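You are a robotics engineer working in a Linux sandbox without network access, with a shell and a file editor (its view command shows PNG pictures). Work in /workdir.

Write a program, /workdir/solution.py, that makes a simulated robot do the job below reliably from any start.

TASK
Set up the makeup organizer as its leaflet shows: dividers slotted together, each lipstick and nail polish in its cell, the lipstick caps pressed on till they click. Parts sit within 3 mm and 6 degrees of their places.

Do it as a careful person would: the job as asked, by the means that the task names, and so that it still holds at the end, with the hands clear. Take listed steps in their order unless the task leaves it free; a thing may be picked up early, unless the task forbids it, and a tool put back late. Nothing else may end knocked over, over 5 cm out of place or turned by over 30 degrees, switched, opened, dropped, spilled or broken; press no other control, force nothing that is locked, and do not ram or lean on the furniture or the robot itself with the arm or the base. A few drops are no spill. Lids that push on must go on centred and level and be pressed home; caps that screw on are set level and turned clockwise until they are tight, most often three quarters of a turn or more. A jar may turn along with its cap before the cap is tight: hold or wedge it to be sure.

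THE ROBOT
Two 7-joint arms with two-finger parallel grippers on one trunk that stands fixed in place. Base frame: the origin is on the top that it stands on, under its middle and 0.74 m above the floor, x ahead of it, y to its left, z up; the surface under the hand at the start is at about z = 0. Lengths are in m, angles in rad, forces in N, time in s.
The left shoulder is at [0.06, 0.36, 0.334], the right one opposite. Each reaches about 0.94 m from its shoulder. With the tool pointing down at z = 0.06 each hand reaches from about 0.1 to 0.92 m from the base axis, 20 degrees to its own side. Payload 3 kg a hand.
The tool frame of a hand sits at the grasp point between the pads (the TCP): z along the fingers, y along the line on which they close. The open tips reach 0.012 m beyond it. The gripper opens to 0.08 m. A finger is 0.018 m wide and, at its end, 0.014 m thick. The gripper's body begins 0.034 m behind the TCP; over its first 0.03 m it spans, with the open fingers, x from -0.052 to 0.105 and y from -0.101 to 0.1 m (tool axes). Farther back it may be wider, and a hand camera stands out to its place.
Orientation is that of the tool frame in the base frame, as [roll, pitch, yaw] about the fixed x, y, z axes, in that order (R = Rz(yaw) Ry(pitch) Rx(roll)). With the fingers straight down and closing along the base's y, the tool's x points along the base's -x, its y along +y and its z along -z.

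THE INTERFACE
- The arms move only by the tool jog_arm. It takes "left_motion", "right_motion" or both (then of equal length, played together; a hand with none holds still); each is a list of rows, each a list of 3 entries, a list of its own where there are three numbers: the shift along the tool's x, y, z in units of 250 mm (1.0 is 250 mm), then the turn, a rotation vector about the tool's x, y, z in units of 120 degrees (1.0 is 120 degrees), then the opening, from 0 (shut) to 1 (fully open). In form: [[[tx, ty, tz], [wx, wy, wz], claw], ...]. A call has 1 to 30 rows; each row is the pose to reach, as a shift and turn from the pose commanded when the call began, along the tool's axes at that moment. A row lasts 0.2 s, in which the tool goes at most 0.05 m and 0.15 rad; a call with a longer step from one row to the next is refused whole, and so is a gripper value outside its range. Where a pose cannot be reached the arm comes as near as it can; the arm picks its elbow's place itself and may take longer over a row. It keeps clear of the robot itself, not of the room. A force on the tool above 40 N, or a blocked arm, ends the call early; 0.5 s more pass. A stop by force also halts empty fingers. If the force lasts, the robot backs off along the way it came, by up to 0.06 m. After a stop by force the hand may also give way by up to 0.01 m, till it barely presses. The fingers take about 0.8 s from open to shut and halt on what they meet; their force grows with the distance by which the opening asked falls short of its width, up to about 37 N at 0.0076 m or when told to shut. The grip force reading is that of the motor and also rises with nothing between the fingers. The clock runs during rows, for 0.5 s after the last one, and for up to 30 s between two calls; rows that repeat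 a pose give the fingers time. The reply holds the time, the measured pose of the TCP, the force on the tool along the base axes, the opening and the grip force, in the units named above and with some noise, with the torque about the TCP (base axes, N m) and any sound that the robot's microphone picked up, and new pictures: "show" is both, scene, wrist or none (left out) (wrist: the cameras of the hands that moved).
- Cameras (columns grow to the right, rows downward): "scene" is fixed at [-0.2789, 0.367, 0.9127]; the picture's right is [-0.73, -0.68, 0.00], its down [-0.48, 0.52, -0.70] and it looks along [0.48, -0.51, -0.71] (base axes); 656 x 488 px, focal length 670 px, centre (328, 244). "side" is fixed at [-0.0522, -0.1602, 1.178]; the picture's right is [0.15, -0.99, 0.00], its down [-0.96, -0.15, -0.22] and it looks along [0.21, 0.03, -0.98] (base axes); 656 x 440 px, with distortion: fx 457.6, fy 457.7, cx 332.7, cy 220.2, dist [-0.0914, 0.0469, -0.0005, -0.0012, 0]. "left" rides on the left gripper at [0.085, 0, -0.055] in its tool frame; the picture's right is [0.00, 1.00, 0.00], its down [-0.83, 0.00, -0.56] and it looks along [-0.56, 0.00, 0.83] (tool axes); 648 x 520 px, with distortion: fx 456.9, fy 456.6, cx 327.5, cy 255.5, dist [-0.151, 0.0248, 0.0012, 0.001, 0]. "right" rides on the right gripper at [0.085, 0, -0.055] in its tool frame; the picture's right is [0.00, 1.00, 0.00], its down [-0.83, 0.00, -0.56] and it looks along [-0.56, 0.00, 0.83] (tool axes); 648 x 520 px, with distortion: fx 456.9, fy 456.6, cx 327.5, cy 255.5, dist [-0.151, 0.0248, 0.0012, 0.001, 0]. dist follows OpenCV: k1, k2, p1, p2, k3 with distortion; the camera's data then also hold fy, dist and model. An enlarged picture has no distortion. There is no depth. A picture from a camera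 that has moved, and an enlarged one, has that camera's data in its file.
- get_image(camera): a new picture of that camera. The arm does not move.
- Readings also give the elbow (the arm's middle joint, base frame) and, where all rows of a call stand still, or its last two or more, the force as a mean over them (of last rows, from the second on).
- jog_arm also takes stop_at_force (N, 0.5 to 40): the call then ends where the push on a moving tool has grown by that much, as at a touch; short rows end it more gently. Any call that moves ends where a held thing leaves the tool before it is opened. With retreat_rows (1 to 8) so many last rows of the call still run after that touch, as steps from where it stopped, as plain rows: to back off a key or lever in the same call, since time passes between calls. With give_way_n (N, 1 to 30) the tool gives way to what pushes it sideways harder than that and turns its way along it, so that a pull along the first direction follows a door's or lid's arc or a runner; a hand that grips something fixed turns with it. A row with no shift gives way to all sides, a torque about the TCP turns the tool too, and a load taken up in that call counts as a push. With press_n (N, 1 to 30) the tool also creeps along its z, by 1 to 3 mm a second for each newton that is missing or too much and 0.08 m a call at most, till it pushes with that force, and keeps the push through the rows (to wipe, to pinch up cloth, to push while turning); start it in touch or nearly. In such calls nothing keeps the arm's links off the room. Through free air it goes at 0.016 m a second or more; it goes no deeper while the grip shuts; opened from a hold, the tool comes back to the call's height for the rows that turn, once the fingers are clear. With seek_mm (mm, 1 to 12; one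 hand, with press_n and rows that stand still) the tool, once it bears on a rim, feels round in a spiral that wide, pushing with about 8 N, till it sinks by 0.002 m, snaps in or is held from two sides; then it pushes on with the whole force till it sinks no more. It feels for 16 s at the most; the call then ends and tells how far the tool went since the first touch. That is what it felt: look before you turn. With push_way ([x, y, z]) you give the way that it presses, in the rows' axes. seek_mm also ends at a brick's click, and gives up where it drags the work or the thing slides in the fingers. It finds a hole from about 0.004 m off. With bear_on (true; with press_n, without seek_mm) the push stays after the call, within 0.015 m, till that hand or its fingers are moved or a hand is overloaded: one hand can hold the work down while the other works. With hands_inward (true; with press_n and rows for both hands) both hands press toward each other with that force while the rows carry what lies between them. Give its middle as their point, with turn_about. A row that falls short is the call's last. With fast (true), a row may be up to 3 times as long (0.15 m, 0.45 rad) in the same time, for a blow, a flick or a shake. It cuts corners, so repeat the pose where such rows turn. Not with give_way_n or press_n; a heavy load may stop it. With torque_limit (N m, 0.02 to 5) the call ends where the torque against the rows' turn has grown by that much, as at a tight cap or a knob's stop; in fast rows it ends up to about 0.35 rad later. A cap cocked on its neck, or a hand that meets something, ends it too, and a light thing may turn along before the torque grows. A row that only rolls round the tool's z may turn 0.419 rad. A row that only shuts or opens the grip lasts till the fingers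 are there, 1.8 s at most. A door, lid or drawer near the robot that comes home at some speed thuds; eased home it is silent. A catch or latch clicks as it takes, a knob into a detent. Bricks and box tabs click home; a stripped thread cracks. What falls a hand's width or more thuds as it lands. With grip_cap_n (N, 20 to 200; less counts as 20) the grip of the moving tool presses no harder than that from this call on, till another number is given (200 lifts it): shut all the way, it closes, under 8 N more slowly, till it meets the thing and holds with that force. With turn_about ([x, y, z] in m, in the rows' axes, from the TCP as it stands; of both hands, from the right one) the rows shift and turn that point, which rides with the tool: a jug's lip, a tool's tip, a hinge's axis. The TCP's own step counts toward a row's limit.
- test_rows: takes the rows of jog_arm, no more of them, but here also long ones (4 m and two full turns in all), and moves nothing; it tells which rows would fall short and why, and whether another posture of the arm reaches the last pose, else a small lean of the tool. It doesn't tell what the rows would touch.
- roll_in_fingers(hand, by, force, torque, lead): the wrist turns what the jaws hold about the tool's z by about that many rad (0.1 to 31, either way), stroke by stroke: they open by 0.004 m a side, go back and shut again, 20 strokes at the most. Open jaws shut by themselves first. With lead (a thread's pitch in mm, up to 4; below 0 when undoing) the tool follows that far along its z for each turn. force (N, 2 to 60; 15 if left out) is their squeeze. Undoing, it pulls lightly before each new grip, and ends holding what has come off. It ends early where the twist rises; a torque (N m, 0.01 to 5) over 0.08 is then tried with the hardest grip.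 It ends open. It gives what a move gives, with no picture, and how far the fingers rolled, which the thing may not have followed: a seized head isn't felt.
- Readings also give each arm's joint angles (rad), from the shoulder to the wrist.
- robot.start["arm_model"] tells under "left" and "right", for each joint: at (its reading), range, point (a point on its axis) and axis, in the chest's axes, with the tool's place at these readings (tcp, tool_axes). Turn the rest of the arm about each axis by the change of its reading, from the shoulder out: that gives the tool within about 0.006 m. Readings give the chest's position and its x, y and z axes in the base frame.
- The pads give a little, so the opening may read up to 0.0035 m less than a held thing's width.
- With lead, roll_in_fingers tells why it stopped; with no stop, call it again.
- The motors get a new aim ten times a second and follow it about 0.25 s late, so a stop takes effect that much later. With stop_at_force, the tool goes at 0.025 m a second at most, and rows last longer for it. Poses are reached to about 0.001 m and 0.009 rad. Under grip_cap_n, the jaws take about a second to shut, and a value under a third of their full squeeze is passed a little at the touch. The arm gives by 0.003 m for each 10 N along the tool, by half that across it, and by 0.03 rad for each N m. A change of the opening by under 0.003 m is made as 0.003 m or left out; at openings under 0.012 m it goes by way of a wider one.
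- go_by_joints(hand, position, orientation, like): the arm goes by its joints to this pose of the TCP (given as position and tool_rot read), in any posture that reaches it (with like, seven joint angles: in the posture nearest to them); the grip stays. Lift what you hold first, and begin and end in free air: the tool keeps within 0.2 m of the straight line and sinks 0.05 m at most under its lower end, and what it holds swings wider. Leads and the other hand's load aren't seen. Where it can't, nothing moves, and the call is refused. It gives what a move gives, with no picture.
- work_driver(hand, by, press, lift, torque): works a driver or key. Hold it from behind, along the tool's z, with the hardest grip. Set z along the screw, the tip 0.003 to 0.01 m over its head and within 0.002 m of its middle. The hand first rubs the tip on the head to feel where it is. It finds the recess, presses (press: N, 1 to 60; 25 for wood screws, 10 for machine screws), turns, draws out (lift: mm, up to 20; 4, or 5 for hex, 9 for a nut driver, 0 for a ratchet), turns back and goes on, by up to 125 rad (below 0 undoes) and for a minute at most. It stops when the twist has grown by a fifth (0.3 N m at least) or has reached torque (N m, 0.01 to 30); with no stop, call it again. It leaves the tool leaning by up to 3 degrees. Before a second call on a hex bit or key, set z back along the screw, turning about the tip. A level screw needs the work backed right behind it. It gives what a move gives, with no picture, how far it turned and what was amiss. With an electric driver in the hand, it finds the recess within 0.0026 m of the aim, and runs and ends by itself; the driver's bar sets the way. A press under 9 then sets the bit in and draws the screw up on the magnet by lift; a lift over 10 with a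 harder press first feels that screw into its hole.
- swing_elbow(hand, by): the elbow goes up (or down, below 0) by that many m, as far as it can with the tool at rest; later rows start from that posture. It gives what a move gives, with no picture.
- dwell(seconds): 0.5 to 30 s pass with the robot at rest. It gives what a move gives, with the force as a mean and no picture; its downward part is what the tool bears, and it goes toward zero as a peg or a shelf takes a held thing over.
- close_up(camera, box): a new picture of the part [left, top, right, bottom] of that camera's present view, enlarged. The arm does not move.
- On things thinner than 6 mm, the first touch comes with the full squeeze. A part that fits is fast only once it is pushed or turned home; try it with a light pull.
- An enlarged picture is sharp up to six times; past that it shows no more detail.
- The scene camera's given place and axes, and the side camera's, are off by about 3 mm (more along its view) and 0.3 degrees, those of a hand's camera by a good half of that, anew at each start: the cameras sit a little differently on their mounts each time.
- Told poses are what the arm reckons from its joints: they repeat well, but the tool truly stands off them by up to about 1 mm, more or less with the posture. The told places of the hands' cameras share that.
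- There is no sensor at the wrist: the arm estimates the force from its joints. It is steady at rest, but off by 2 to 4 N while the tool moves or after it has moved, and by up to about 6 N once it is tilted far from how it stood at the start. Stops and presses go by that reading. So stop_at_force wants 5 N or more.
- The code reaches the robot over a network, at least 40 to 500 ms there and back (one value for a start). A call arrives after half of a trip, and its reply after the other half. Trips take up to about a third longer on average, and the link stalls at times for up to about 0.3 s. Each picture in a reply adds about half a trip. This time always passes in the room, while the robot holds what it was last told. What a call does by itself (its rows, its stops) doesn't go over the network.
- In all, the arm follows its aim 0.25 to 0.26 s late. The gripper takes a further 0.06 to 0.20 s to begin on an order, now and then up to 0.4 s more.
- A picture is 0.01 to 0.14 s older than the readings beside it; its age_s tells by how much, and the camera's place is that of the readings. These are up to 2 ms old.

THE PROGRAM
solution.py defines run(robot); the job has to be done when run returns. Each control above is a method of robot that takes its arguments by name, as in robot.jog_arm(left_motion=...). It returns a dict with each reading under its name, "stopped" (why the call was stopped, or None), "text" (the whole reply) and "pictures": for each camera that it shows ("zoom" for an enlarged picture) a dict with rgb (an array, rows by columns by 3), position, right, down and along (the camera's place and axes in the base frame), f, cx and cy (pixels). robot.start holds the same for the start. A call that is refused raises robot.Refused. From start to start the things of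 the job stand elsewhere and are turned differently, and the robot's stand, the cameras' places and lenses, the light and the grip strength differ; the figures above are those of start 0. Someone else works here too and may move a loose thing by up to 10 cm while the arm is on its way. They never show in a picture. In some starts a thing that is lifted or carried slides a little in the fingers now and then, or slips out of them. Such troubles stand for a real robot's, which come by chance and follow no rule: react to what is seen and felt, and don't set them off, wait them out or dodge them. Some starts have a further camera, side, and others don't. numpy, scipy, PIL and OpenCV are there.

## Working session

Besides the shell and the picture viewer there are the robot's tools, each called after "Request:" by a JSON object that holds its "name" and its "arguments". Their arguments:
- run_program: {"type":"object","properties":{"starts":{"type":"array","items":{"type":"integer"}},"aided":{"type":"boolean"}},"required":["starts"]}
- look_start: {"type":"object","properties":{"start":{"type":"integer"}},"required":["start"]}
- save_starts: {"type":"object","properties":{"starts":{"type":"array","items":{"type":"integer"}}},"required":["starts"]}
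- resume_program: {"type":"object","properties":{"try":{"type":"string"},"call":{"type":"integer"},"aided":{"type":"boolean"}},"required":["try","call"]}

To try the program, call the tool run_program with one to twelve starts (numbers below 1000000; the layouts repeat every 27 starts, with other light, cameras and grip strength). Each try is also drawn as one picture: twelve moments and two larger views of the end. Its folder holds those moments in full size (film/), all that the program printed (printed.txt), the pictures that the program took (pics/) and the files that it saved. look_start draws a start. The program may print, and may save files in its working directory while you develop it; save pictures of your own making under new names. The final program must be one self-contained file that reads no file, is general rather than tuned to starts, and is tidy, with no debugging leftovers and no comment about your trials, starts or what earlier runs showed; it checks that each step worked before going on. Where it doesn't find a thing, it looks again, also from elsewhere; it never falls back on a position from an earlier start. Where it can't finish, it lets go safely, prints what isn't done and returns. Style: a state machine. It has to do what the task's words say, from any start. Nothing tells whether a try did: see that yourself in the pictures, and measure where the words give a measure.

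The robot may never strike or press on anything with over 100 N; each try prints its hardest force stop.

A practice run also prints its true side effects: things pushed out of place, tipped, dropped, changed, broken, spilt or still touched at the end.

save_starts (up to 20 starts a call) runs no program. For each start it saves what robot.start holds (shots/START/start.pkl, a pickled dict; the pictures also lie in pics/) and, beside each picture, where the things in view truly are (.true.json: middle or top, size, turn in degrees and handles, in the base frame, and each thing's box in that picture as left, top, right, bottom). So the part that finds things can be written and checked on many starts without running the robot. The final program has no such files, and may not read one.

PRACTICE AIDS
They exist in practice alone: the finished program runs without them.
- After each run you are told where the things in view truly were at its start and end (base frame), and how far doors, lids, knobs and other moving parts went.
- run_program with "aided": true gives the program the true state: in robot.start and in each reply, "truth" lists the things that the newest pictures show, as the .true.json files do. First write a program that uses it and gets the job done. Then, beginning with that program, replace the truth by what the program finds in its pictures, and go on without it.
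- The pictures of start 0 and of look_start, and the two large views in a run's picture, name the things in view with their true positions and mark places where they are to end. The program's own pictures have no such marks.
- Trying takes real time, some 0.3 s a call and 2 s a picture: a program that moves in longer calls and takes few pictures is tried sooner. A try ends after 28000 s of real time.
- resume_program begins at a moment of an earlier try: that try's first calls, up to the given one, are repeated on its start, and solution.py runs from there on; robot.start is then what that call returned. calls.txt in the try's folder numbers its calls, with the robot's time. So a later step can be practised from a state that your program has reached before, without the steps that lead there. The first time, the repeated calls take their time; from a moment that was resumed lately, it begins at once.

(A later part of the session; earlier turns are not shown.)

```bash
cd /workdir/dev; ./sm "022_start0" 2600; ./sm "022_start1/" 2600; ./sm "022_start21" 2600;  ./sm "022_start3" 2600
```

```text
== 022_start0: |#78 long L12|in -0.2; #114 short L0|short s=0.88 [-0.3 0.3 -0.3](-0.02 -0.01 0.10) [0.8 0.5 1.2] 0/0 SLIP|in 22.6|!!short|short s=0.90 [-0.1 0.0 0.1](0.01 -0.46 0.01) [-0.2 0.0 1.2] 1/1 SLIP|in 22.1|!!short|in 0.6; #175 short L0|in 0.2; #210 short L12|short s=0.84 [-0.3 0.3 -0.4](0.10 -0.07 0.12) [0.9 -0.9 0.2] 0/0 SLIP|in 0.5; #247 red lip L0|in 0.4; #277 pink lip R25|in 0.2; #314 orange lip L12|in -0.1; #351 purple lip L12|in -0.1; #395 cap R46|in 10.0|pr 0.7 True; #447 cap L38|in 10.5|pr 0.3 True; #502 cap R38|REFUSED go_by_joints it found no way there; nothing moved|go_by_joints missed R[-0.397  1.611  1.652  2.948 -1.491  2.53  -3.131] [-0.467 -1.089  0.584  0.064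  0.388 -1.062 -0.265] None|REFUSED go_by_joints it found no way there; nothing moved|go_by_joints missed R[-0.708  0.885  2.041  2.991 -1.232  1.822 -3.308] [-0.234 -0.224  0.249  0.021  0.106 -0.248 -0.094] None|REFUSED go_by_joints it found no way there; nothing moved|go_by_joints missed R[-0.669  1.136  1.971  2.98  -1.308  2.052 -3.267] [-0.347 -0.408  0.352  0.038  0.165 -0.448 -0.142] None|!!right arm found no way|REFUSED go_by_joints it found no way there; nothing moved|go_by_joints missed R[-0.599  0.793  1.93   2.987 -1.236  1.749 -3.29 ] [-0.284 -0.294  0.33   0.022  0.143 -0.299 -0.108] None|REFUSED go_by_joints it found no way there; nothing moved|go_by_joints missed R[-0.599  0.793  1.93   2.987 -1.236  1.749 -3.29 ] [-0.284 -0.287  0.325  0.024  0.142 -0.293 -0.112] None|REFUSED go_by_joints it found no way there; nothing moved|go_by_joints missed R[-0.599  0.793  1.93   2.987 -1.236  1.749 -3.29 ] [-0.288 -0.275  0.325  0.027  0.135 -0.29  -0.106] None|!!right arm found no way|SD555 cap R38; #564 cap R38|in 9.8|pr -0.1 True; #616 cap R46|SD636 cap R46; #645 cap L46|cap s=0.86 [-0.4 0.1 3.5](-0.34 -0.14 -0.26) [-0.6 -1.4 1.3] 0/1 SLIP|in 18.5|!!cap|in 10.6|setback: no way to press the cap of the purple lip|setback: no way to press the cap of the purple lip|setback: no way to press the cap of the purple lip|setback: no way to press the cap of the purple lip|setback: no way to press the cap of the purple lip|setback: no way to press the cap of the purple lip|setback: no way to press the cap of the purple lip|END stopped by dev hook|END t=1205 real=1751 setbacks=12|
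== calls.txt: 
== film: 
== film.png: 
== log.txt: 
== p0005.pkl: 
== p0007.pkl: 
== p0010.pkl: 
== p0017.pkl: 
== p0020.pkl: 
== p0023.pkl: 
== p0027.pkl: 
== p0031.pkl: 
== p0035.pkl: 
== p0038.pkl: 
== p0043.pkl: 
== p0047.pkl: 
== p0050.pkl: 
== p0052.pkl: 
== p0055.pkl: 
== p0058.pkl: 
== p0061.pkl: 
== p0064.pkl: 
== p0067.pkl: 
== p0070.pkl: 
== p0077.pkl: 
== p0079.pkl: 
== p0084.pkl: 
== p0090.pkl: 
== p0093.pkl: 
== p0097.pkl: 
== p0100.pkl: 
== p0104.pkl: 
== p0105.pkl: 
== p0108.pkl: 
== p0109.pkl: 
== p0115.pkl: 
== p0116.pkl: 
== p0118.pkl: 
== p0119.pkl: 
== p0122.pkl: 
== p0123.pkl: 
== p0132.pkl: 
== p0133.pkl: 
== p0135.pkl: 
== p0136.pkl: 
== p0145.pkl: 
== p0146.pkl: 
== p0149.pkl: 
== p0150.pkl: 
== p0156.pkl: 
== p0157.pkl: 
== p0160.pkl: 
== p0161.pkl: 
== p0164.pkl: 
== p0165.pkl: 
== p0172.pkl: 
== p0173.pkl: 
== p0180.pkl: 
== p0181.pkl: 
== p0190.pkl: 
== p0191.pkl: 
== p0194.pkl: 
== p0195.pkl: 
== p0201.pkl: 
== p0202.pkl: 
== p0205.pkl: 
== p0206.pkl: 
== p0209.pkl: 
== p0210.pkl: 
== p0217.pkl: 
== p0218.pkl: 
== p0225.pkl: 
== p0226.pkl: 
== p0235.pkl: 
== p0236.pkl: 
== p0239.pkl: 
== p0240.pkl: 
== p0246.pkl: 
== p0247.pkl: 
== p0250.pkl: 
== p0251.pkl: 
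== p0254.pkl: 
== p0255.pkl: 
== p0262.pkl: 
== p0263.pkl: 
== p0269.pkl: 
== p0270.pkl: 
== p0277.pkl: 
== p0278.pkl: 
== p0281.pkl: 
== p0282.pkl: 
== p0288.pkl: 
== p0289.pkl: 
== p0292.pkl: 
== p0293.pkl: 
== p0296.pkl: 
== p0297.pkl: 
== p0304.pkl: 
== p0305.pkl: 
== p0308.pkl: 
== p0309.pkl: 
== p0312.pkl: 
== p0313.pkl: 
== p0319.pkl: 
== p0320.pkl: 
== p0322.pkl: 
== p0323.pkl: 
== p0326.pkl: 
== p0327.pkl: 
== p0334.pkl: 
== p0335.pkl: 
== p0343.pkl: 
== p0344.pkl: 
== p0347.pkl: 
== p0348.pkl: 
== p0354.pkl: 
== p0355.pkl: 
== p0358.pkl: 
== p0359.pkl: 
== p0362.pkl: 
== p0363.pkl: 
== p0370.pkl: 
== p0371.pkl: 
== p0374.pkl: 
== p0375.pkl: 
== p0378.pkl: 
== p0379.pkl: 
== p0385.pkl: 
== p0386.pkl: 
== p0388.pkl: 
== p0389.pkl: 
== p0392.pkl: 
== p0393.pkl: 
== p0400.pkl: 
== p0401.pkl: 
== p0404.pkl: 
== p0407.pkl: 
== p0415.pkl: 
== p0422.pkl: 
== p0430.pkl: 
== p0431.pkl: 
== p0434.pkl: 
== p0435.pkl: 
== p0441.pkl: 
== p0442.pkl: 
== p0445.pkl: 
== p0446.pkl: 
== p0449.pkl: 
== p0450.pkl: 
== p0456.pkl: 
== p0457.pkl: 
== p0464.pkl: 
== p0465.pkl: 
== p0478.pkl: 
== p0479.pkl: 
== p0485.pkl: 
== p0486.pkl: 
== p0489.pkl: 
== p0490.pkl: 
== p0496.pkl: 
== p0497.pkl: 
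== p0501.pkl: 
== p0502.pkl: 
== p0505.pkl: 
== p0506.pkl: 
== p0512.pkl: 
== p0513.pkl: 
== p0520.pkl: 
== p0521.pkl: 
== p0535.pkl: 
== p0536.pkl: 
== p0541.pkl: 
== p0542.pkl: 
== p0545.pkl: 
== p0546.pkl: 
== p0552.pkl: 
== p0553.pkl: 
== p0558.pkl: 
== p0559.pkl: 
== p0562.pkl: 
== p0563.pkl: 
== p0569.pkl: 
== p0570.pkl: 
== p0574.pkl: 
== p0575.pkl: 
== p0589.pkl: 
== p0590.pkl: 
== p0593.pkl: 
== p0594.pkl: 
== p0597.pkl: 
== p0598.pkl: 
== p0604.pkl: 
== p0605.pkl: 
== p0609.pkl: 
== p0610.pkl: 
== p0613.pkl: 
== p0614.pkl: 
== p0619.pkl: 
== p0620.pkl: 
== p0622.pkl: 
== p0623.pkl: 
== p0626.pkl: 
== p0627.pkl: 
== p0632.pkl: 
== p0633.pkl: 
== p0635.pkl: 
== p0636.pkl: 
== p0639.pkl: 
== p0640.pkl: 
== p0645.pkl: 
== p0646.pkl: 
== p0648.pkl: 
== p0649.pkl: 
== p0652.pkl: 
== p0653.pkl: 
== p0658.pkl: 
== p0659.pkl: 
== p0661.pkl: 
== p0662.pkl: 
== p0665.pkl: 
== p0666.pkl: 
== p0671.pkl: 
== p0672.pkl: 
== p0674.pkl: 
== p0675.pkl: 
== p0678.pkl: 
== p0679.pkl: 
== p0684.pkl: 
== p0685.pkl: 
== p0687.pkl: 
== p0688.pkl: 
== p0691.pkl: 
== p0692.pkl: 
== p0697.pkl: 
== p0698.pkl: 
== p0699.pkl: 
== p0700.pkl: 
== p0701.pkl: 
== p0702.pkl: 
== p0703.pkl: 
== p0704.pkl: 
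== pics: 
== printed.txt: 
== s0000.pkl: 
== s0023.pkl: 
== s0050.pkl: 
== s0070.pkl: 
== s0100.pkl: 
== s0110.pkl: 
== s0114.pkl: 
== s0117.pkl: 
== s0131.pkl: 
== s0133.pkl: 
== s0136.pkl: 
== s0151.pkl: 
== s0155.pkl: 
== s0159.pkl: 
== s0171.pkl: 
== s0173.pkl: 
== s0181.pkl: 
== s0196.pkl: 
== s0200.pkl: 
== s0204.pkl: 
== s0216.pkl: 
== s0218.pkl: 
== s0226.pkl: 
== s0241.pkl: 
== s0245.pkl: 
== s0249.pkl: 
== s0261.pkl: 
== s0263.pkl: 
== s0270.pkl: 
== s0283.pkl: 
== s0287.pkl: 
== s0291.pkl: 
== s0303.pkl: 
== s0305.pkl: 
== s0314.pkl: 
== s0318.pkl: 
== s0321.pkl: 
== s0333.pkl: 
== s0335.pkl: 
== s0349.pkl: 
== s0353.pkl: 
== s0357.pkl: 
== s0369.pkl: 
== s0371.pkl: 
== s0380.pkl: 
== s0384.pkl: 
== s0387.pkl: 
== s0399.pkl: 
== s0401.pkl: 
== s0404.pkl: 
== s0407.pkl: 
== s0415.pkl: 
== s0422.pkl: 
== s0436.pkl: 
== s0440.pkl: 
== s0444.pkl: 
== s0455.pkl: 
== s0457.pkl: 
== s0479.pkl: 
== s0491.pkl: 
== s0495.pkl: 
== s0500.pkl: 
== s0511.pkl: 
== s0513.pkl: 
== s0536.pkl: 
== s0547.pkl: 
== s0551.pkl: 
== s0557.pkl: 
== s0568.pkl: 
== s0570.pkl: 
== s0590.pkl: 
== s0599.pkl: 
== s0603.pkl: 
== s0608.pkl: 
== s0616.pkl: 
== s0618.pkl: 
== s0621.pkl: 
== s0629.pkl: 
== s0631.pkl: 
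== s0634.pkl: 
== s0642.pkl: 
== s0644.pkl: 
== s0647.pkl: 
== s0655.pkl: 
== s0657.pkl: 
== s0660.pkl: 
== s0668.pkl: 
== s0670.pkl: 
== s0673.pkl: 
== s0681.pkl: 
== s0683.pkl: 
== s0686.pkl: 
== s0694.pkl: 
== s0696.pkl: 
== s0698.pkl: 
== s0700.pkl: 
== s0702.pkl: 
== s0704.pkl: 
== solution.py: 
== 022_start21: |#75 long R0|in 0.2; #116 short R0|short s=0.91 [0.7 0.0 1.3](-0.07 -4.59 0.03) [-0.3 0.5 0.5] 5/4 SLIP|in 0.5; #151 short R12|short s=0.90 [0.4 0.0 0.7](-0.01 -3.29 0.05) [-0.4 -0.3 1.4] 3/4 SLIP|in 22.3|!!short|in 22.9|!!short|short s=0.88 [0.1 0.0 0.4](0.00 -1.37 -0.01) [0.2 -0.2 1.4] 1/3 SLIP|in 0.7; #212 short R0|in 0.1; #248 red lip L0|in -0.2; #284 pink lip L0|in -0.1; #314 orange lip L0|in -0.1; #346 purple lip L0|in 0.3; #399 cap R46|in 10.1|pr -0.0 True; #451 cap R38|in 10.4|pr 0.3 True; #507 cap L46|cap s=0.84 [-1.8 0.1 1.0](-0.38 -0.81 -0.06) [0.6 0.2 -2.1] 89/89 SLIP|in 18.9|!!cap|in 18.2|!!cap|in 20.0|!!cap|cap s=0.84 [0.9 -0.0 1.0](-0.09 -2.63 -0.01) [-0.9 0.9 -0.5] 3/0 SLIP|in 19.8|!!cap|cap s=0.86 [-2.1 -0.0 0.7](-0.10 -3.24 -0.04) [-3.9 1.6 1.5] 3/2 SLIP|in 21.9|!!cap|in 21.8|!!cap|in 29.9|!!cap|SD628 cap L53|cap s=0.80 [-2.1 -0.0 0.6](0.07 2.62 0.02) [0.5 0.9 -4.1] 93/97 SLIP; #637 cap L52|in 19.3|!!cap|in 10.4|pr 0.2 True; #699 cap R12|SD719 cap R12; #728 cap R38|in 10.1|pr 0.1 True; #777 red pol L12|in 0.1; #814 pink pol R12|in 0.2; #849 orange pol R39|REFUSED go_by_joints it found no way there; nothing moved|go_by_joints missed R[-2.61   1.696  1.58   2.979 -1.027  2.141 -2.161] [-0.052 -0.684  0.331  0.051  0.231 -0.542 -0.295] None|REFUSED go_by_joints it found no way there; nothing moved|go_by_joints missed R[-2.636  1.354  1.746  3.004 -0.911  1.87  -2.309] [-0.064 -0.295  0.163  0.028  0.119 -0.231 -0.152] None|REFUSED go_by_joints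 it found no way there; nothing moved|go_by_joints missed R[-2.61   1.696  1.58   2.979 -1.027  2.141 -2.161] [-0.104 -0.624  0.34   0.054  0.242 -0.492 -0.298] None|!!right arm found no way; #864 orange pol R39|!!hand met something on its way to the orange pol|END stopped by dev hook|END t=1396 real=2041 setbacks=12|
== 022_start3: |#71 long L0|in 0.4; #107 short R12|in 0.3; #151 short R0|in 0.2; #195 short R12|in 0.2; #238 red lip L0|in 0.1; #269 pink lip L0|in 0.1; #306 orange lip L0|in 0.2; #336 purple lip L12|in 0.7; #389 cap R38|in 10.5|pr -1.0 True; #445 cap L46|in 9.7|pr 0.1 True; #499 cap L38|SD515 cap L38; #524 cap L38|in 9.9|pr 0.0 True; #576 cap L25|REFUSED go_by_joints it found no way there; nothing moved|!!hand met something above the cap; #587 cap L25|REFUSED go_by_joints it found no way there; nothing moved|!!hand met something above the cap; #598 cap L25|SD619 cap L25; #628 cap L38|in 9.9|pr -0.2 True; #684 red pol L0|in 0.0; #718 pink pol R46|pink pol s=0.68 [0.1 0.1 -0.1](0.44 -4.92 -0.43) [3.0 -0.4 0.1] 5/0 SLIP|in 25.9|!!pink pol|pink pol s=0.75 [0.0 0.0 -0.1](-0.50 0.77 0.46) [3.1 0.6 -1.0] 1/6 SLIP|in 25.8|!!pink pol|in 25.8|!!pink pol|in 26.3|!!pink pol|in 26.3|!!pink pol|in 0.5; #817 orange pol R46|orange pol s=0.78 [0.1 0.1 -0.2](0.07 -5.22 -0.02) [2.6 -0.7 -0.4] 5/0 SLIP|in 26.6|!!orange pol|in 26.2|!!orange pol|in 26.5|!!orange pol|in 26.4|!!orange pol|in 26.1|!!orange pol|END stopped by dev hook|END t=1573 real=2193 setbacks=12|grep: /workdir/runs/022_start1/calls.txt/log.txt: Not a directory
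grep: /workdir/runs/022_start1/film/log.txt: No such file or directory
grep: /workdir/runs/022_start1/film.png/log.txt: Not a directory
grep: /workdir/runs/022_start1/log.txt/log.txt: Not a directory
grep: /workdir/runs/022_start1/p0005.pkl/log.txt: Not a directory
grep: /workdir/runs/022_start1/p0007.pkl/log.txt: Not a directory
grep: /workdir/runs/022_start1/p0010.pkl/log.txt: Not a directory
grep: /workdir/runs/022_start1/p0017.pkl/log.txt: Not a directory
grep: /workdir/runs/022_start1/p0020.pkl/log.txt: Not a directory
grep: /workdir/runs/022_start1/p0023.pkl/log.txt: Not a directory
grep: /workdir/runs/022_start1/p0027.pkl/log.txt: Not a directory
grep: /workdir/runs/022_start1/p0031.pkl/log.txt: Not a directory
grep: /workdir/runs/022_start1/p0035.pkl/log.txt: Not a directory
grep: /workdir/runs/022_start1/p0038.pkl/log.txt: Not a directory
grep: /workdir/runs/022_start1/p0043.pkl/log.txt: Not a directory
grep: /workdir/runs/022_start1/p0047.pkl/log.txt: Not a directory
grep: /workdir/runs/022_start1/p0050.pkl/log.txt: Not a directory
grep: /workdir/runs/022_start1/p0052.pkl/log.txt: Not a directory
grep: /workdir/runs/022_start1/p0055.pkl/log.txt: Not a directory
grep: /workdir/runs/022_start1/p0058.pkl/log.txt: Not a directory
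grep: /workdir/runs/022_start1/p0061.pkl/log.txt: Not a directory
grep: /workdir/runs/022_start1/p0064.pkl/log.txt: Not a directory
grep: /workdir/runs/022_start1/p0067.pkl/log.txt: Not a directory
grep: /workdir/runs/022_start1/p0070.pkl/log.txt: Not a directory
grep: /workdir/runs/022_start1/p0077.pkl/log.txt: Not a directory
grep: /workdir/runs/022_start1/p0079.pkl/log.txt: Not a directory
grep: /workdir/runs/022_start1/p0084.pkl/log.txt: Not a directory
grep: /workdir/runs/022_start1/p0090.pkl/log.txt: Not a directory
grep: /workdir/runs/022_start1/p0093.pkl/log.txt: Not a directory
grep: /workdir/runs/022_start1/p0097.pkl/log.txt: Not a directory
grep: /workdir/runs/022_start1/p0100.pkl/log.txt: Not a directory
grep: /workdir/runs/022_start1/p0104.pkl/log.txt: Not a directory
grep: /workdir/runs/022_start1/p0105.pkl/log.txt: Not a directory
grep: /workdir/runs/022_start1/p0108.pkl/log.txt: Not a directory
grep: /workdir/runs/022_start1/p0109.pkl/log.txt: Not a directory
grep: /workdir/runs/022_start1/p0115.pkl/log.txt: Not a directory
grep: /workdir/runs/022_start1/p0116.pkl/log.txt: Not a directory
grep: /workdir/runs/022_start1/p0118.pkl/log.txt: Not a directory
grep: /workdir/runs/022_start1/p0119.pkl/log.txt: Not a directory
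grep: /workdir/runs/022_start1/p0122.pkl/log.txt: Not a directory
grep: /workdir/runs/022_start1/p0123.pkl/log.txt: Not a directory
grep: /workdir/runs/022_start1/p0132.pkl/log.txt: Not a directory
grep: /workdir/runs/022_start1/p0133.pkl/log.txt: Not a directory
grep: /workdir/runs/022_start1/p0135.pkl/log.txt: Not a directory
grep: /workdir/runs/022_start1/p0136.pkl/log.txt: Not a directory
grep: /workdir/runs/022_start1/p0145.pkl/log.txt: Not a directory
grep: /workdir/runs/022_start1/p0146.pkl/log.txt: Not a directory
grep: /workdir/runs/022_start1/p0149.pkl/log.txt: Not a directory
grep: /workdir/runs/022_start1/p0150.pkl/log.txt: Not a directory
grep: /workdir/runs/022_start1/p0156.pkl/log.txt: Not a directory
grep: /workdir/runs/022_start1/p0157.pkl/log.txt: Not a directory
grep: /workdir/runs/022_start1/p0160.pkl/log.txt: Not a directory
grep: /workdir/runs/022_start1/p0161.pkl/log.txt: Not a directory
grep: /workdir/runs/022_start1/p0164.pkl/log.txt: Not a directory
grep: /workdir/runs/022_start1/p0165.pkl/log.txt: Not a directory
grep: /workdir/runs/022_start1/p0172.pkl/log.txt: Not a directory
grep: /workdir/runs/022_start1/p0173.pkl/log.txt: Not a directory
grep: /workdir/runs/022_start1/p0180.pkl/log.txt: Not a directory
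grep: /workdir/runs/022_start1/p0181.pkl/log.txt: Not a directory
grep: /workdir/runs/022_start1/p0190.pkl/log.txt: Not a directory
grep: /workdir/runs/022_start1/p0191.pkl/log.txt: Not a directory
grep: /workdir/runs/022_start1/p0194.pkl/log.txt: Not a directory
grep: /workdir/runs/022_start1/p0195.pkl/log.txt: Not a directory
grep: /workdir/runs/022_start1/p0201.pkl/log.txt: Not a directory
grep: /workdir/runs/022_start1/p0202.pkl/log.txt: Not a directory
grep: /workdir/runs/022_start1/p0205.pkl/log.txt: Not a directory
grep: /workdir/runs/022_start1/p0206.pkl/log.txt: Not a directory
grep: /workdir/runs/022_start1/p0209.pkl/log.txt: Not a directory
grep: /workdir/runs/022_start1/p0210.pkl/log.txt: Not a directory
grep: /workdir/runs/022_start1/p0217.pkl/log.txt: Not a directory
grep: /workdir/runs/022_start1/p0218.pkl/log.txt: Not a directory
grep: /workdir/runs/022_start1/p0225.pkl/log.txt: Not a directory
grep: /workdir/runs/022_start1/p0226.pkl/log.txt: Not a directory
grep: /workdir/runs/022_start1/p0235.pkl/log.txt: Not a directory
grep: /workdir/runs/022_start1/p0236.pkl/log.txt: Not a directory
grep: /workdir/runs/022_start1/p0239.pkl/log.txt: Not a directory
grep: /workdir/runs/022_start1/p0240.pkl/log.txt: Not a directory
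grep: /workdir/runs/022_start1/p0246.pkl/log.txt: Not a directory
grep: /workdir/runs/022_start1/p0247.pkl/log.txt: Not a directory
grep: /workdir/runs/022_start1/p0250.pkl/log.txt: Not a directory
grep: /workdir/runs/022_start1/p0251.pkl/log.txt: Not a directory
grep: /workdir/runs/022_start1/p0254.pkl/log.txt: Not a directory
grep: /workdir/runs/022_start1/p0255.pkl/log.txt: Not a directory
grep: /workdir/runs/022_start1/p0262.pkl/log.txt: Not a directory
grep: /workdir/runs/022_start1/p0263.pkl/log.txt: Not a directory
grep: /workdir/runs/022_start1/p0269.pkl/log.txt: Not a directory
grep: /workdir/runs/022_start1/p0270.pkl/log.txt: Not a directory
grep: /workdir/runs/022_start1/p0277.pkl/log.txt: Not a directory
grep: /workdir/runs/022_start1/p0278.pkl/log.txt: Not a directory
grep: /workdir/runs/022_start1/p0281.pkl/log.txt: Not a directory
grep: /workdir/runs/022_start1/p0282.pkl/log.txt: Not a directory
grep: /workdir/runs/022_start1/p0288.pkl/log.txt: Not a directory
grep: /workdir/runs/022_start1/p0289.pkl/log.txt: Not a directory
grep: /workdir/runs/022_start1/p0292.pkl/log.txt: Not a directory
grep: /workdir/runs/022_start1/p0293.pkl/log.txt: Not a directory
grep: /workdir/runs/022_start1/p0296.pkl/log.txt: Not a directory
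grep: /workdir/runs/022_start1/p0297.pkl/log.txt: Not a directory
grep: /workdir/runs/022_start1/p0304.pkl/log.txt: Not a directory
grep: /workdir/runs/022_start1/p0305.pkl/log.txt: Not a directory
grep: /workdir/runs/022_start1/p0308.pkl/log.txt: Not a directory
grep: /workdir/runs/022_start1/p0309.pkl/log.txt: Not a directory
grep: /workdir/runs/022_start1/p0312.pkl/log.txt: Not a directory
grep: /workdir/runs/022_start1/p0313.pkl/log.txt: Not a directory
grep: /workdir/runs/022_start1/p0319.pkl/log.txt: Not a directory
grep: /workdir/runs/022_start1/p0320.pkl/log.txt: Not a directory
grep: /workdir/runs/022_start1/p0322.pkl/log.txt: Not a directory
grep: /workdir/runs/022_start1/p0323.pkl/log.txt: Not a directory
grep: /workdir/runs/022_start1/p0326.pkl/log.txt: Not a directory
grep: /workdir/runs/022_start1/p0327.pkl/log.txt: Not a directory
grep: /workdir/runs/022_start1/p0334.pkl/log.txt: Not a directory
grep: /workdir/runs/022_start1/p0335.pkl/log.txt: Not a directory
grep: /workdir/runs/022_start1/p0343.pkl/log.txt: Not a directory
grep: /workdir/runs/022_start1/p0344.pkl/log.txt: Not a directory
grep: /workdir/runs/022_start1/p0347.pkl/log.txt: Not a directory
grep: /workdir/runs/022_start1/p0348.pkl/log.txt: Not a directory
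grep: /workdir/runs/022_start1/p0354.pkl/log.txt: Not a directory
grep: /workdir/runs/022_start1/p0355.pkl/log.txt: Not a directory
grep: /workdir/runs/022_start1/p0358.pkl/log.txt: Not a directory
grep: /workdir/runs/022_start1/p0359.pkl/log.txt: Not a directory
grep: /workdir/runs/022_start1/p0362.pkl/log.txt: Not a directory
grep: /workdir/runs/022_start1/p0363.pkl/log.txt: Not a directory
grep: /workdir/runs/022_start1/p0370.pkl/log.txt: Not a directory
grep: /workdir/runs/022_start1/p0371.pkl/log.txt: Not a directory
grep: /workdir/runs/022_start1/p0374.pkl/log.txt: Not a directory
grep: /workdir/runs/022_start1/p0375.pkl/log.txt: Not a directory
grep: /workdir/runs/022_start1/p0378.pkl/log.txt: Not a directory
grep: /workdir/runs/022_start1/p0379.pkl/log.txt: Not a directory
grep: /workdir/runs/022_start1/p0385.pkl/log.txt: Not a directory
grep: /workdir/runs/022_start1/p0386.pkl/log.txt: Not a directory
grep: /workdir/runs/022_start1/p0388.pkl/log.txt: Not a directory
grep: /workdir/runs/022_start1/p0389.pkl/log.txt: Not a directory
grep: /workdir/runs/022_start1/p0392.pkl/log.txt: Not a directory
grep: /workdir/runs/022_start1/p0393.pkl/log.txt: Not a directory
grep: /workdir/runs/022_start1/p0400.pkl/log.txt: Not a directory
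grep: /workdir/runs/022_start1/p0401.pkl/log.txt: Not a directory
grep: /workdir/runs/022_start1/p0404.pkl/log.txt: Not a directory
grep: /workdir/runs/022_start1/p0407.pkl/log.txt: Not a directory
grep: /workdir/runs/022_start1/p0415.pkl/log.txt: Not a directory
grep: /workdir/runs/022_start1/p0422.pkl/log.txt: Not a directory
grep: /workdir/runs/022_start1/p0430.pkl/log.txt: Not a directory
grep: /workdir/runs/022_start1/p0431.pkl/log.txt: Not a directory
grep: /workdir/runs/022_start1/p0434.pkl/log.txt: Not a directory
grep: /workdir/runs/022_start1/p0435.pkl/log.txt: Not a directory
grep: /workdir/runs/022_start1/p0441.pkl/log.txt: Not a directory
grep: /workdir/runs/022_start1/p0442.pkl/log.txt: Not a directory
grep: /workdir/runs/022_start1/p0445.pkl/log.txt: Not a directory
grep: /workdir/runs/022_start1/p0446.pkl/log.txt: Not a directory
grep: /workdir/runs/022_start1/p0449.pkl/log.txt: Not a directory
grep: /workdir/runs/022_start1/p0450.pkl/log.txt: Not a directory
< truncated lines 150-195 >
...ir/runs/022_start1/p0610.pkl/log.txt: Not a directory
grep: /workdir/runs/022_start1/p0613.pkl/log.txt: Not a directory
grep: /workdir/runs/022_start1/p0614.pkl/log.txt: Not a directory
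grep: /workdir/runs/022_start1/p0619.pkl/log.txt: Not a directory
grep: /workdir/runs/022_start1/p0620.pkl/log.txt: Not a directory
grep: /workdir/runs/022_start1/p0622.pkl/log.txt: Not a directory
grep: /workdir/runs/022_start1/p0623.pkl/log.txt: Not a directory
grep: /workdir/runs/022_start1/p0626.pkl/log.txt: Not a directory
grep: /workdir/runs/022_start1/p0627.pkl/log.txt: Not a directory
grep: /workdir/runs/022_start1/p0632.pkl/log.txt: Not a directory
grep: /workdir/runs/022_start1/p0633.pkl/log.txt: Not a directory
grep: /workdir/runs/022_start1/p0635.pkl/log.txt: Not a directory
grep: /workdir/runs/022_start1/p0636.pkl/log.txt: Not a directory
grep: /workdir/runs/022_start1/p0639.pkl/log.txt: Not a directory
grep: /workdir/runs/022_start1/p0640.pkl/log.txt: Not a directory
grep: /workdir/runs/022_start1/p0645.pkl/log.txt: Not a directory
grep: /workdir/runs/022_start1/p0646.pkl/log.txt: Not a directory
grep: /workdir/runs/022_start1/p0648.pkl/log.txt: Not a directory
grep: /workdir/runs/022_start1/p0649.pkl/log.txt: Not a directory
grep: /workdir/runs/022_start1/p0652.pkl/log.txt: Not a directory
grep: /workdir/runs/022_start1/p0653.pkl/log.txt: Not a directory
grep: /workdir/runs/022_start1/p0658.pkl/log.txt: Not a directory
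grep: /workdir/runs/022_start1/p0659.pkl/log.txt: Not a directory
grep: /workdir/runs/022_start1/p0661.pkl/log.txt: Not a directory
grep: /workdir/runs/022_start1/p0662.pkl/log.txt: Not a directory
grep: /workdir/runs/022_start1/p0665.pkl/log.txt: Not a directory
grep: /workdir/runs/022_start1/p0666.pkl/log.txt: Not a directory
grep: /workdir/runs/022_start1/p0671.pkl/log.txt: Not a directory
grep: /workdir/runs/022_start1/p0672.pkl/log.txt: Not a directory
grep: /workdir/runs/022_start1/p0674.pkl/log.txt: Not a directory
grep: /workdir/runs/022_start1/p0675.pkl/log.txt: Not a directory
grep: /workdir/runs/022_start1/p0678.pkl/log.txt: Not a directory
grep: /workdir/runs/022_start1/p0679.pkl/log.txt: Not a directory
grep: /workdir/runs/022_start1/p0684.pkl/log.txt: Not a directory
grep: /workdir/runs/022_start1/p0685.pkl/log.txt: Not a directory
grep: /workdir/runs/022_start1/p0687.pkl/log.txt: Not a directory
grep: /workdir/runs/022_start1/p0688.pkl/log.txt: Not a directory
grep: /workdir/runs/022_start1/p0691.pkl/log.txt: Not a directory
grep: /workdir/runs/022_start1/p0692.pkl/log.txt: Not a directory
grep: /workdir/runs/022_start1/p0697.pkl/log.txt: Not a directory
grep: /workdir/runs/022_start1/p0698.pkl/log.txt: Not a directory
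grep: /workdir/runs/022_start1/p0699.pkl/log.txt: Not a directory
grep: /workdir/runs/022_start1/p0700.pkl/log.txt: Not a directory
grep: /workdir/runs/022_start1/p0701.pkl/log.txt: Not a directory
grep: /workdir/runs/022_start1/p0702.pkl/log.txt: Not a directory
grep: /workdir/runs/022_start1/p0703.pkl/log.txt: Not a directory
grep: /workdir/runs/022_start1/p0704.pkl/log.txt: Not a directory
grep: /workdir/runs/022_start1/pics/log.txt: No such file or directory
grep: /workdir/runs/022_start1/printed.txt/log.txt: Not a directory
grep: /workdir/runs/022_start1/s0000.pkl/log.txt: Not a directory
grep: /workdir/runs/022_start1/s0023.pkl/log.txt: Not a directory
grep: /workdir/runs/022_start1/s0050.pkl/log.txt: Not a directory
grep: /workdir/runs/022_start1/s0070.pkl/log.txt: Not a directory
grep: /workdir/runs/022_start1/s0100.pkl/log.txt: Not a directory
grep: /workdir/runs/022_start1/s0110.pkl/log.txt: Not a directory
grep: /workdir/runs/022_start1/s0114.pkl/log.txt: Not a directory
grep: /workdir/runs/022_start1/s0117.pkl/log.txt: Not a directory
grep: /workdir/runs/022_start1/s0131.pkl/log.txt: Not a directory
grep: /workdir/runs/022_start1/s0133.pkl/log.txt: Not a directory
grep: /workdir/runs/022_start1/s0136.pkl/log.txt: Not a directory
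grep: /workdir/runs/022_start1/s0151.pkl/log.txt: Not a directory
grep: /workdir/runs/022_start1/s0155.pkl/log.txt: Not a directory
grep: /workdir/runs/022_start1/s0159.pkl/log.txt: Not a directory
grep: /workdir/runs/022_start1/s0171.pkl/log.txt: Not a directory
grep: /workdir/runs/022_start1/s0173.pkl/log.txt: Not a directory
grep: /workdir/runs/022_start1/s0181.pkl/log.txt: Not a directory
grep: /workdir/runs/022_start1/s0196.pkl/log.txt: Not a directory
grep: /workdir/runs/022_start1/s0200.pkl/log.txt: Not a directory
grep: /workdir/runs/022_start1/s0204.pkl/log.txt: Not a directory
grep: /workdir/runs/022_start1/s0216.pkl/log.txt: Not a directory
grep: /workdir/runs/022_start1/s0218.pkl/log.txt: Not a directory
grep: /workdir/runs/022_start1/s0226.pkl/log.txt: Not a directory
grep: /workdir/runs/022_start1/s0241.pkl/log.txt: Not a directory
grep: /workdir/runs/022_start1/s0245.pkl/log.txt: Not a directory
grep: /workdir/runs/022_start1/s0249.pkl/log.txt: Not a directory
grep: /workdir/runs/022_start1/s0261.pkl/log.txt: Not a directory
grep: /workdir/runs/022_start1/s0263.pkl/log.txt: Not a directory
grep: /workdir/runs/022_start1/s0270.pkl/log.txt: Not a directory
grep: /workdir/runs/022_start1/s0283.pkl/log.txt: Not a directory
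grep: /workdir/runs/022_start1/s0287.pkl/log.txt: Not a directory
grep: /workdir/runs/022_start1/s0291.pkl/log.txt: Not a directory
grep: /workdir/runs/022_start1/s0303.pkl/log.txt: Not a directory
grep: /workdir/runs/022_start1/s0305.pkl/log.txt: Not a directory
grep: /workdir/runs/022_start1/s0314.pkl/log.txt: Not a directory
grep: /workdir/runs/022_start1/s0318.pkl/log.txt: Not a directory
grep: /workdir/runs/022_start1/s0321.pkl/log.txt: Not a directory
grep: /workdir/runs/022_start1/s0333.pkl/log.txt: Not a directory
grep: /workdir/runs/022_start1/s0335.pkl/log.txt: Not a directory
grep: /workdir/runs/022_start1/s0349.pkl/log.txt: Not a directory
grep: /workdir/runs/022_start1/s0353.pkl/log.txt: Not a directory
grep: /workdir/runs/022_start1/s0357.pkl/log.txt: Not a directory
grep: /workdir/runs/022_start1/s0369.pkl/log.txt: Not a directory
grep: /workdir/runs/022_start1/s0371.pkl/log.txt: Not a directory
grep: /workdir/runs/022_start1/s0380.pkl/log.txt: Not a directory
grep: /workdir/runs/022_start1/s0384.pkl/log.txt: Not a directory
grep: /workdir/runs/022_start1/s0387.pkl/log.txt: Not a directory
grep: /workdir/runs/022_start1/s0399.pkl/log.txt: Not a directory
grep: /workdir/runs/022_start1/s0401.pkl/log.txt: Not a directory
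grep: /workdir/runs/022_start1/s0404.pkl/log.txt: Not a directory
grep: /workdir/runs/022_start1/s0407.pkl/log.txt: Not a directory
grep: /workdir/runs/022_start1/s0415.pkl/log.txt: Not a directory
grep: /workdir/runs/022_start1/s0422.pkl/log.txt: Not a directory
grep: /workdir/runs/022_start1/s0436.pkl/log.txt: Not a directory
grep: /workdir/runs/022_start1/s0440.pkl/log.txt: Not a directory
grep: /workdir/runs/022_start1/s0444.pkl/log.txt: Not a directory
grep: /workdir/runs/022_start1/s0455.pkl/log.txt: Not a directory
grep: /workdir/runs/022_start1/s0457.pkl/log.txt: Not a directory
grep: /workdir/runs/022_start1/s0479.pkl/log.txt: Not a directory
grep: /workdir/runs/022_start1/s0491.pkl/log.txt: Not a directory
grep: /workdir/runs/022_start1/s0495.pkl/log.txt: Not a directory
grep: /workdir/runs/022_start1/s0500.pkl/log.txt: Not a directory
grep: /workdir/runs/022_start1/s0511.pkl/log.txt: Not a directory
grep: /workdir/runs/022_start1/s0513.pkl/log.txt: Not a directory
grep: /workdir/runs/022_start1/s0536.pkl/log.txt: Not a directory
grep: /workdir/runs/022_start1/s0547.pkl/log.txt: Not a directory
grep: /workdir/runs/022_start1/s0551.pkl/log.txt: Not a directory
grep: /workdir/runs/022_start1/s0557.pkl/log.txt: Not a directory
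grep: /workdir/runs/022_start1/s0568.pkl/log.txt: Not a directory
grep: /workdir/runs/022_start1/s0570.pkl/log.txt: Not a directory
grep: /workdir/runs/022_start1/s0590.pkl/log.txt: Not a directory
grep: /workdir/runs/022_start1/s0599.pkl/log.txt: Not a directory
grep: /workdir/runs/022_start1/s0603.pkl/log.txt: Not a directory
grep: /workdir/runs/022_start1/s0608.pkl/log.txt: Not a directory
grep: /workdir/runs/022_start1/s0616.pkl/log.txt: Not a directory
grep: /workdir/runs/022_start1/s0618.pkl/log.txt: Not a directory
grep: /workdir/runs/022_start1/s0621.pkl/log.txt: Not a directory
grep: /workdir/runs/022_start1/s0629.pkl/log.txt: Not a directory
grep: /workdir/runs/022_start1/s0631.pkl/log.txt: Not a directory
grep: /workdir/runs/022_start1/s0634.pkl/log.txt: Not a directory
grep: /workdir/runs/022_start1/s0642.pkl/log.txt: Not a directory
grep: /workdir/runs/022_start1/s0644.pkl/log.txt: Not a directory
grep: /workdir/runs/022_start1/s0647.pkl/log.txt: Not a directory
grep: /workdir/runs/022_start1/s0655.pkl/log.txt: Not a directory
grep: /workdir/runs/022_start1/s0657.pkl/log.txt: Not a directory
grep: /workdir/runs/022_start1/s0660.pkl/log.txt: Not a directory
grep: /workdir/runs/022_start1/s0668.pkl/log.txt: Not a directory
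grep: /workdir/runs/022_start1/s0670.pkl/log.txt: Not a directory
grep: /workdir/runs/022_start1/s0673.pkl/log.txt: Not a directory
grep: /workdir/runs/022_start1/s0681.pkl/log.txt: Not a directory
grep: /workdir/runs/022_start1/s0683.pkl/log.txt: Not a directory
grep: /workdir/runs/022_start1/s0686.pkl/log.txt: Not a directory
grep: /workdir/runs/022_start1/s0694.pkl/log.txt: Not a directory
grep: /workdir/runs/022_start1/s0696.pkl/log.txt: Not a directory
grep: /workdir/runs/022_start1/s0698.pkl/log.txt: Not a directory
grep: /workdir/runs/022_start1/s0700.pkl/log.txt: Not a directory
grep: /workdir/runs/022_start1/s0702.pkl/log.txt: Not a directory
grep: /workdir/runs/022_start1/s0704.pkl/log.txt: Not a directory
grep: /workdir/runs/022_start1/solution.py/log.txt: Not a directory
```

```bash
cd /workdir/dev; cat src/f_find.py
```

```text
# ---------------------------------------------------------------- finding the things

ON_TABLE = (4 * MM, 4 * MM, 0.6 * MM, 0.2 * DEG, 0.2 * DEG, 4 * DEG)
IN_TRAY = (0.45 * MM, 0.45 * MM, 0.3 * MM, 0.2 * DEG, 0.2 * DEG, 0.7 * DEG)
PROPPED = (1 * MM, 0.4 * MM, 1.5 * MM, 0.3 * DEG, 2 * DEG, 0.5 * DEG)
UNCALIBRATED = np.repeat([5 * MM, 1 * DEG], 3)
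CLEAR_LIKENESS, FAIR_LIKENESS, POOR_LIKENESS = 0.6, 0.33, 0.1
SHARP_FIT, FAIR_FIT = 0.72, 0.42
IN_HAND = (0.3 * MM, 0.4 * MM, 0.3 * MM, 0.3 * DEG, 0.25 * DEG)
SLIPPED = (0.6 * MM, 0.4 * MM, 0.7 * MM, 0.3 * DEG, 1 * DEG)
SLIPS = sorted((0.012 * slide + 0.02 * abs(across) + 0.006 * abs(swing), slide * MM, across * MM, swing * DEG)
               for slide in (0, 2, 4, 6, 8.5, 11) for across in (0, -2, 2)
               for swing in (0, -3, 3, -6, 6, -10, 10, -15, 15, -20, 20, -26, 26))
WORK_SPACE = ((-0.45, -0.85), (0.69, 0.9))
WALL_MARGIN = 10 * MM
RACK_SLOTS = [shift(y=y * MM, z=SEAT[RACK]) for y in (60, 20, -20, -60)]


def showing(thing, views):
    """The views that hold some of a thing, those with the most of it first."""
    counts = [view.shows(thing.skin[::7]).sum() for view in views]
    return [views[k] for k in np.argsort(counts, kind="stable")[::-1] if counts[k]]


class Table:
    """Everything on the table, kept up to date with the pictures."""

    def __init__(self):
        self.low, self.high = np.array(WORK_SPACE)
        self.leaflet, self.tray, self.rack = Thing(LEAFLET), Thing(TRAY), Thing(RACK)
        dividers = [Thing(LONG), Thing(SHORT), Thing(SHORT), Thing(SHORT)]
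        for divider, slot in zip(dividers, RACK_SLOTS):
            divider.base, divider.local = self.rack, slot
        self.parts = dividers + [Thing(kind, None if kind == CAP else colour)
                                 for kind in (POLISH, LIPSTICK, CAP) for colour in COLOURS]

    @property
    def things(self):
        return [self.leaflet, self.tray, self.rack] + self.parts

    def known(self, *but):
        return [thing for thing in self.things if thing.pose is not None and thing not in but]

    def lost(self):
        return [thing for thing in self.things if thing.local is None]

    def riders(self, base):
        return [thing for thing in self.parts if thing.base is base]

    def inside(self, points):
        """How far points are from the edge of the work space."""
        return np.minimum(points[..., :2] - self.low, self.high - points[..., :2]).min(-1)

    def find_wall(self, views):
        """Let the work space reach as far ahead as the mat does, which ends at the wall."""
        xs, ys = np.arange(0.55, 0.9, 2 * MM), np.arange(-0.75, 0.5, 0.02)
        points, votes = np.array([(x, y, 0) for x in xs for y in ys]), 0
        for view in views:
            bare = view.shows(points) & (cast_all(self.known(), view.eye, unit(points - view.eye))[1] == MAT)
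            votes += (bare * (view.share(MAT, view.project(points)) - 0.5)).reshape(len(xs), -1).sum(1)
        if np.sum(votes) and np.cumsum(votes).max() > 50:
            self.high[X] = xs[np.cumsum(votes).argmax()] - WALL_MARGIN

    def update(self, views):
        """Check all that is believed against new views, and look for what is lost or has come into view."""
        unseen = [thing for thing in self.things
                  if thing.pose is not None and thing.base is None and not self.review(thing, views)]
        for thing in self.lost():
            self.find(thing, views)
        for thing in unseen:
            if thing in self.parts:
                self.find_moved(thing, views)

    def review(self, thing, views):
        """Follow a thing that is not quite where it was, or give it up for lost. Tells whether it was in view."""
        views = showing(thing, views)
        likeness, sights = judge(thing, views, self.known(thing))
        if sights < 0.4:
            return False
        if likeness < FAIR_LIKENESS:
            believed = thing.pose
            better, sights = self.settle(thing, views, 8 * MM)
            if better < max(FAIR_LIKENESS, likeness + 0.15) or sights < 0.4:
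                thing.pose = believed
                if likeness < POOR_LIKENESS:
                    thing.lose()
        return True

    def measure(self, thing, views):
        """Measure a thing that rests near its believed pose. Tells the share of its edges that were found."""
        thing.level()
        start, others, best = thing.pose, self.known(thing), (0.0, 0.0, thing.pose)
        if thing.base is self.tray and views:
            support = fit_edges(thing, views, others, IN_TRAY, reach=1 * MM)
            thing.pose = thing.pose if thing.is_round else start
            best = (support + 0.15, support, thing.pose)
            if thing.is_divider or support > (0.62 if thing.is_round else 0.5):
                return support
        reach = max(2.5 * MM, 0.04 * thing.shape.radius)
        for x, y in ((0, 0), (0, 1), (0, -1), (1, 0), (-1, 0)) if views else ():
            thing.pose = shift(*rot(Z, heading(start[:3, X])) @ (x * reach, y * reach, 0)) @ start
            support = fit_edges(thing, views, others, ON_TABLE, reach=reach)
            best = max(best, (support - 0.04 * abs(x + y), support, thing.pose), key=lambda fit: fit[0])
            if best[0] > SHARP_FIT:
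                break
        _, support, thing.pose = best
        return support

    def measure_held(self, thing, view):
        """Measure how a thing sits in the fingers, where it may have swung or slid. Tells how sharp the fit is."""
        tool, others = thing.base.pose, self.known(thing)
        down = -tool[Z, :3] * (1, 0, 1)
        frame = tool @ turn(Y, math.atan2(thing.hold[X, Z], thing.hold[Z, Z]))
        spin = (0.4 if thing.is_divider else 2) * DEG
        thing.local = thing.hold
        support = fit_edges(thing, [view], others, (*IN_HAND, spin), frame, 1 * MM)
        best = (support + 0.08, support, thing.local)
        for doubt, slide, across, swing in SLIPS if thing.is_divider or support < SHARP_FIT else ():
            if best[0] > 0.88 - doubt:
                break
            thing.local = shift(*down * slide + np.cross(down, (0, across, 0))) @ turn(Y, swing) @ thing.hold
            support = fit_edges(thing, [view], others, (*SLIPPED, spin), frame, 1.5 * MM)
            best = max(best, (support - doubt, support, thing.local), key=lambda fit: fit[0])
        score, support, thing.local = best
        if score <= support:
            thing.hold = thing.local
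        return support

    def measure_seating(self, divider, seat, views):
        """Find from side views how high each end of a divider stands over its seat. Tells how sharp the fit is."""
        others, half = self.known(divider), divider.shape.bounds[1, X]
        divider.pose = seat
        support = fit_edges(divider, views, others, IN_TRAY, reach=1 * MM)
        best = (support + 0.1, support, seat)
        for first, second in itertools.product(np.arange(0, 29, 4) * MM, repeat=2):
            if best[0] > 0.85:
                break
            divider.pose = seat @ shift(z=(first + second) / 2) @ turn(Y, math.asin((first - second) / (2 * half)))
            support = fit_edges(divider, views, others, PROPPED, divider.pose, 1.5 * MM)
            best = max(best, (support, support, divider.pose), key=lambda fit: fit[0])
        _, support, divider.pose = best
        return support

    def find_mouth(self, cap, view):
        """Turn a cap's pose the right way round: its open end is a dark disc in a bright ring."""
        length = cap.shape.bounds[1, Z]
        facing = unit(view.eye - cap.middle) @ cap.pose[:3, Z]
        rings = apply(cap.pose @ shift(z=length * (facing > 0)),
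                      np.multiply.outer((2 * MM, 4 * MM, 6 * MM, 10.3 * MM), rot(Z, CIRCLE)[..., X]))
        ways = rings[-1] - view.eye
        in_sight = view.shows(rings[-1]) & (cast_all(self.known(cap), view.eye, unit(ways))[0] > norm(ways) - 3 * MM)
        if abs(facing) > 0.35 and in_sight.mean() > 0.8:
            light = sample(view.tones, view.project(rings))[..., 0] ** 2
            if (np.median(light[:-1]) < 0.62 * np.median(light[-1])) == (facing > 0):
                cap.pose = cap.pose @ shift(z=length) @ turn(Y, math.pi)
            cap.examined = True

    def find_front(self, views):
        """Turn the tray's pose the right way round, by its label and its slots."""
        tray, others, fits = self.tray, self.known(self.tray), []
        for pose in tray.spun((0, 180)):
            fits.append([0, pose])
            for view in views:
                tray.pose = pose
                fits[-1][0] += fit_edges(tray, [view], others, UNCALIBRATED, reach=5 * MM)
        tray.pose = max(fits, key=lambda fit: fit[0])[1]

    def settle(self, thing, views, reach):
        """Measure a thing that may be some way from its believed pose, and judge the result."""
        others = self.known(thing)
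        spins = [0] if thing.is_round and thing.stands else [0, -4, 4, -8, 8]
        match_colours(thing, views[:3], others, thing.spun(spins), shift_grid(reach, 4))
        self.measure(thing, views)
        return judge(thing, views, others)

    def find(self, thing, views):
        if thing is self.leaflet:
            return self.find_leaflet(views)
        whole = thing.with_riders(self.riders(thing)) if self.riders(thing) else thing
        thing.pose = self.search(whole, views, self.patches(thing, views), FAIR_LIKENESS)
        if thing is self.tray and thing.pose is not None and thing.last_seen is not None:
            thing.pose = max(thing.spun((0, 180)), key=lambda pose: pose[:3, X] @ thing.last_seen[:3, X])
        thing.examined = False
        return thing.pose is not None

    def find_moved(self, thing, views):
        believed = thing.pose
        patches = [patch for patch in self.patches(thing, views) if norm(patch[0] - thing.middle) < 0.13]
        thing.pose = None
        found = self.search(thing, views, patches, 0.5)
        thing.pose = believed if found is None else found
        thing.examined &= found is None

    def find_leaflet(self, views):
        leaflet = self.leaflet
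        leaflet.pose = shift(0.5, 0, 0) @ turn(Y, 30 * DEG)
        for reach, count, turns in ((0.3, 12, (-10, 0, 10)), (0.03, 5, range(-9, 10, 3)), (0.006, 3, (-1, 0, 1))):
            match_colours(leaflet, views, [], leaflet.spun(turns), shift_grid(reach, count), 25)
        fit_edges(leaflet, views, [], ON_TABLE, reach=8 * MM)
        likeness, sights = judge(leaflet, views, [])
        if likeness < FAIR_LIKENESS or sights < 0.3:
            leaflet.pose = None
        return leaflet.pose is not None

    def patches(self, thing, views):
        """Places on the mat with a thing's colour and no known thing to account for it, the widest first."""
        material, stride, found = thing.shape.materials[0], 3, []
        alike = [other for other in self.known() if other.kind in (LEAFLET, RACK, LONG, SHORT)
                 or material in other.shape.materials or material in (WOOD, DARK_WOOD)]
        for view in views:
            coloured = view.shares[material][::stride, ::stride] > 128
            mask = np.zeros(coloured.shape, np.uint8)
            region = view.free == view.FAR if thing.kind == CAP else view.over_mat
            rows, columns = np.nonzero(coloured & region[::stride, ::stride])
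            pixels = np.column_stack([columns, rows]) * stride
            for offset in ((0, 0), (4, 4), (-4, -4), (4, -4), (-4, 4)):
                pixels = pixels[cast_all(alike, view.eye, view.rays(pixels + offset))[1] == MAT]
            mask[pixels[:, 1] // stride, pixels[:, 0] // stride] = 1
            mask = cv2.morphologyEx(mask, cv2.MORPH_CLOSE, np.ones((3, 3)))
            _, _, stats, centres = cv2.connectedComponentsWithStats(mask)
            places = view.at_height(centres[1:] * stride, min(thing.shape.middle[Z], 0.025))
            areas = stats[1:, cv2.CC_STAT_AREA] * (stride * view.pixel_size(places)) ** 2
            found += [(area, place, view) for area, place in zip(areas / thing.shape.radius ** 2, places)
                      if 0.04 < area < 8 and self.inside(place) > 0]
        return [patch[1:] for patch in sorted(found, key=lambda patch: -patch[0])]

    def search(self, thing, views, patches, least):
        """The pose near one of the patches at which the thing agrees best with the views, or None."""
        others, radius = self.known(), thing.shape.radius
        best = (least, None)
        for poses, (place, view) in itertools.product(thing.resting_poses(), patches[:5]):
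            seeing = [view] + [other for other in views if other is not view and other.shows(place)[0]]
            match_colours(thing, seeing[:2], others, [shift(*place[:2]) @ pose for pose in poses],
                          shift_grid(0.55 * radius, 6), 25 if radius < 0.06 else 41)
            likeness, sights = self.settle(thing, seeing, 0.12 * radius)
            if likeness > best[0] and sights > 0.55:
                best = (likeness, thing.pose)
                if likeness > CLEAR_LIKENESS:
                    break
        thing.pose = None
        return best[1]


MOUNT_SPREAD = np.repeat([2 * MM, 0.3 * DEG], 3)
POSTURE_SPREAD = np.repeat([0.35 * MM, 0.06 * DEG], 3)


def calibrate(arm, views, table):
    """Work out from views of the tray how a camera sits on its hand. Tells how far the views disagree."""
    tray, others = table.tray, table.known(table.tray)
    tray.level()
    for reach in (5 * MM, 2 * MM):
        start, frame = tray.pose, shift(*tray.middle)
        weights = np.concatenate([MOUNT_SPREAD, (0.01, 0.01, 0.4 * MM, 0.1 * DEG, 0.1 * DEG, 5 * DEG)]) ** -2
        normal, push = np.diag(weights), -weights * np.r_[twist_between(np.eye(4), arm.mount_error), np.zeros(6)]
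        sightings = []
        for view in views:
            tray.pose = start
            if fit_edges(tray, [view], others, UNCALIBRATED, reach=reach) > 0.4:
                seen = twist_between(frame, tray.pose @ inverse(start) @ frame)
                weight = np.linalg.inv(tray.covariance + np.diag(POSTURE_SPREAD ** 2))
                slope = np.hstack([-adjoint(inverse(frame) @ view.pose), np.eye(6)])
                normal, push = normal + slope.T @ weight @ slope, push + slope.T @ weight @ seen
                sightings.append((slope, seen))
        errors = np.linalg.solve(normal, push)
        arm.mount_error = arm.mount_error @ twist_pose(errors[:6])
        tray.pose = frame @ twist_pose(errors[6:]) @ inverse(frame) @ start
    if len(sightings) < max(4, len(views) - 1):
        return np.inf
    return max(norm((slope @ errors - seen)[:2]) for slope, seen in sightings)
```

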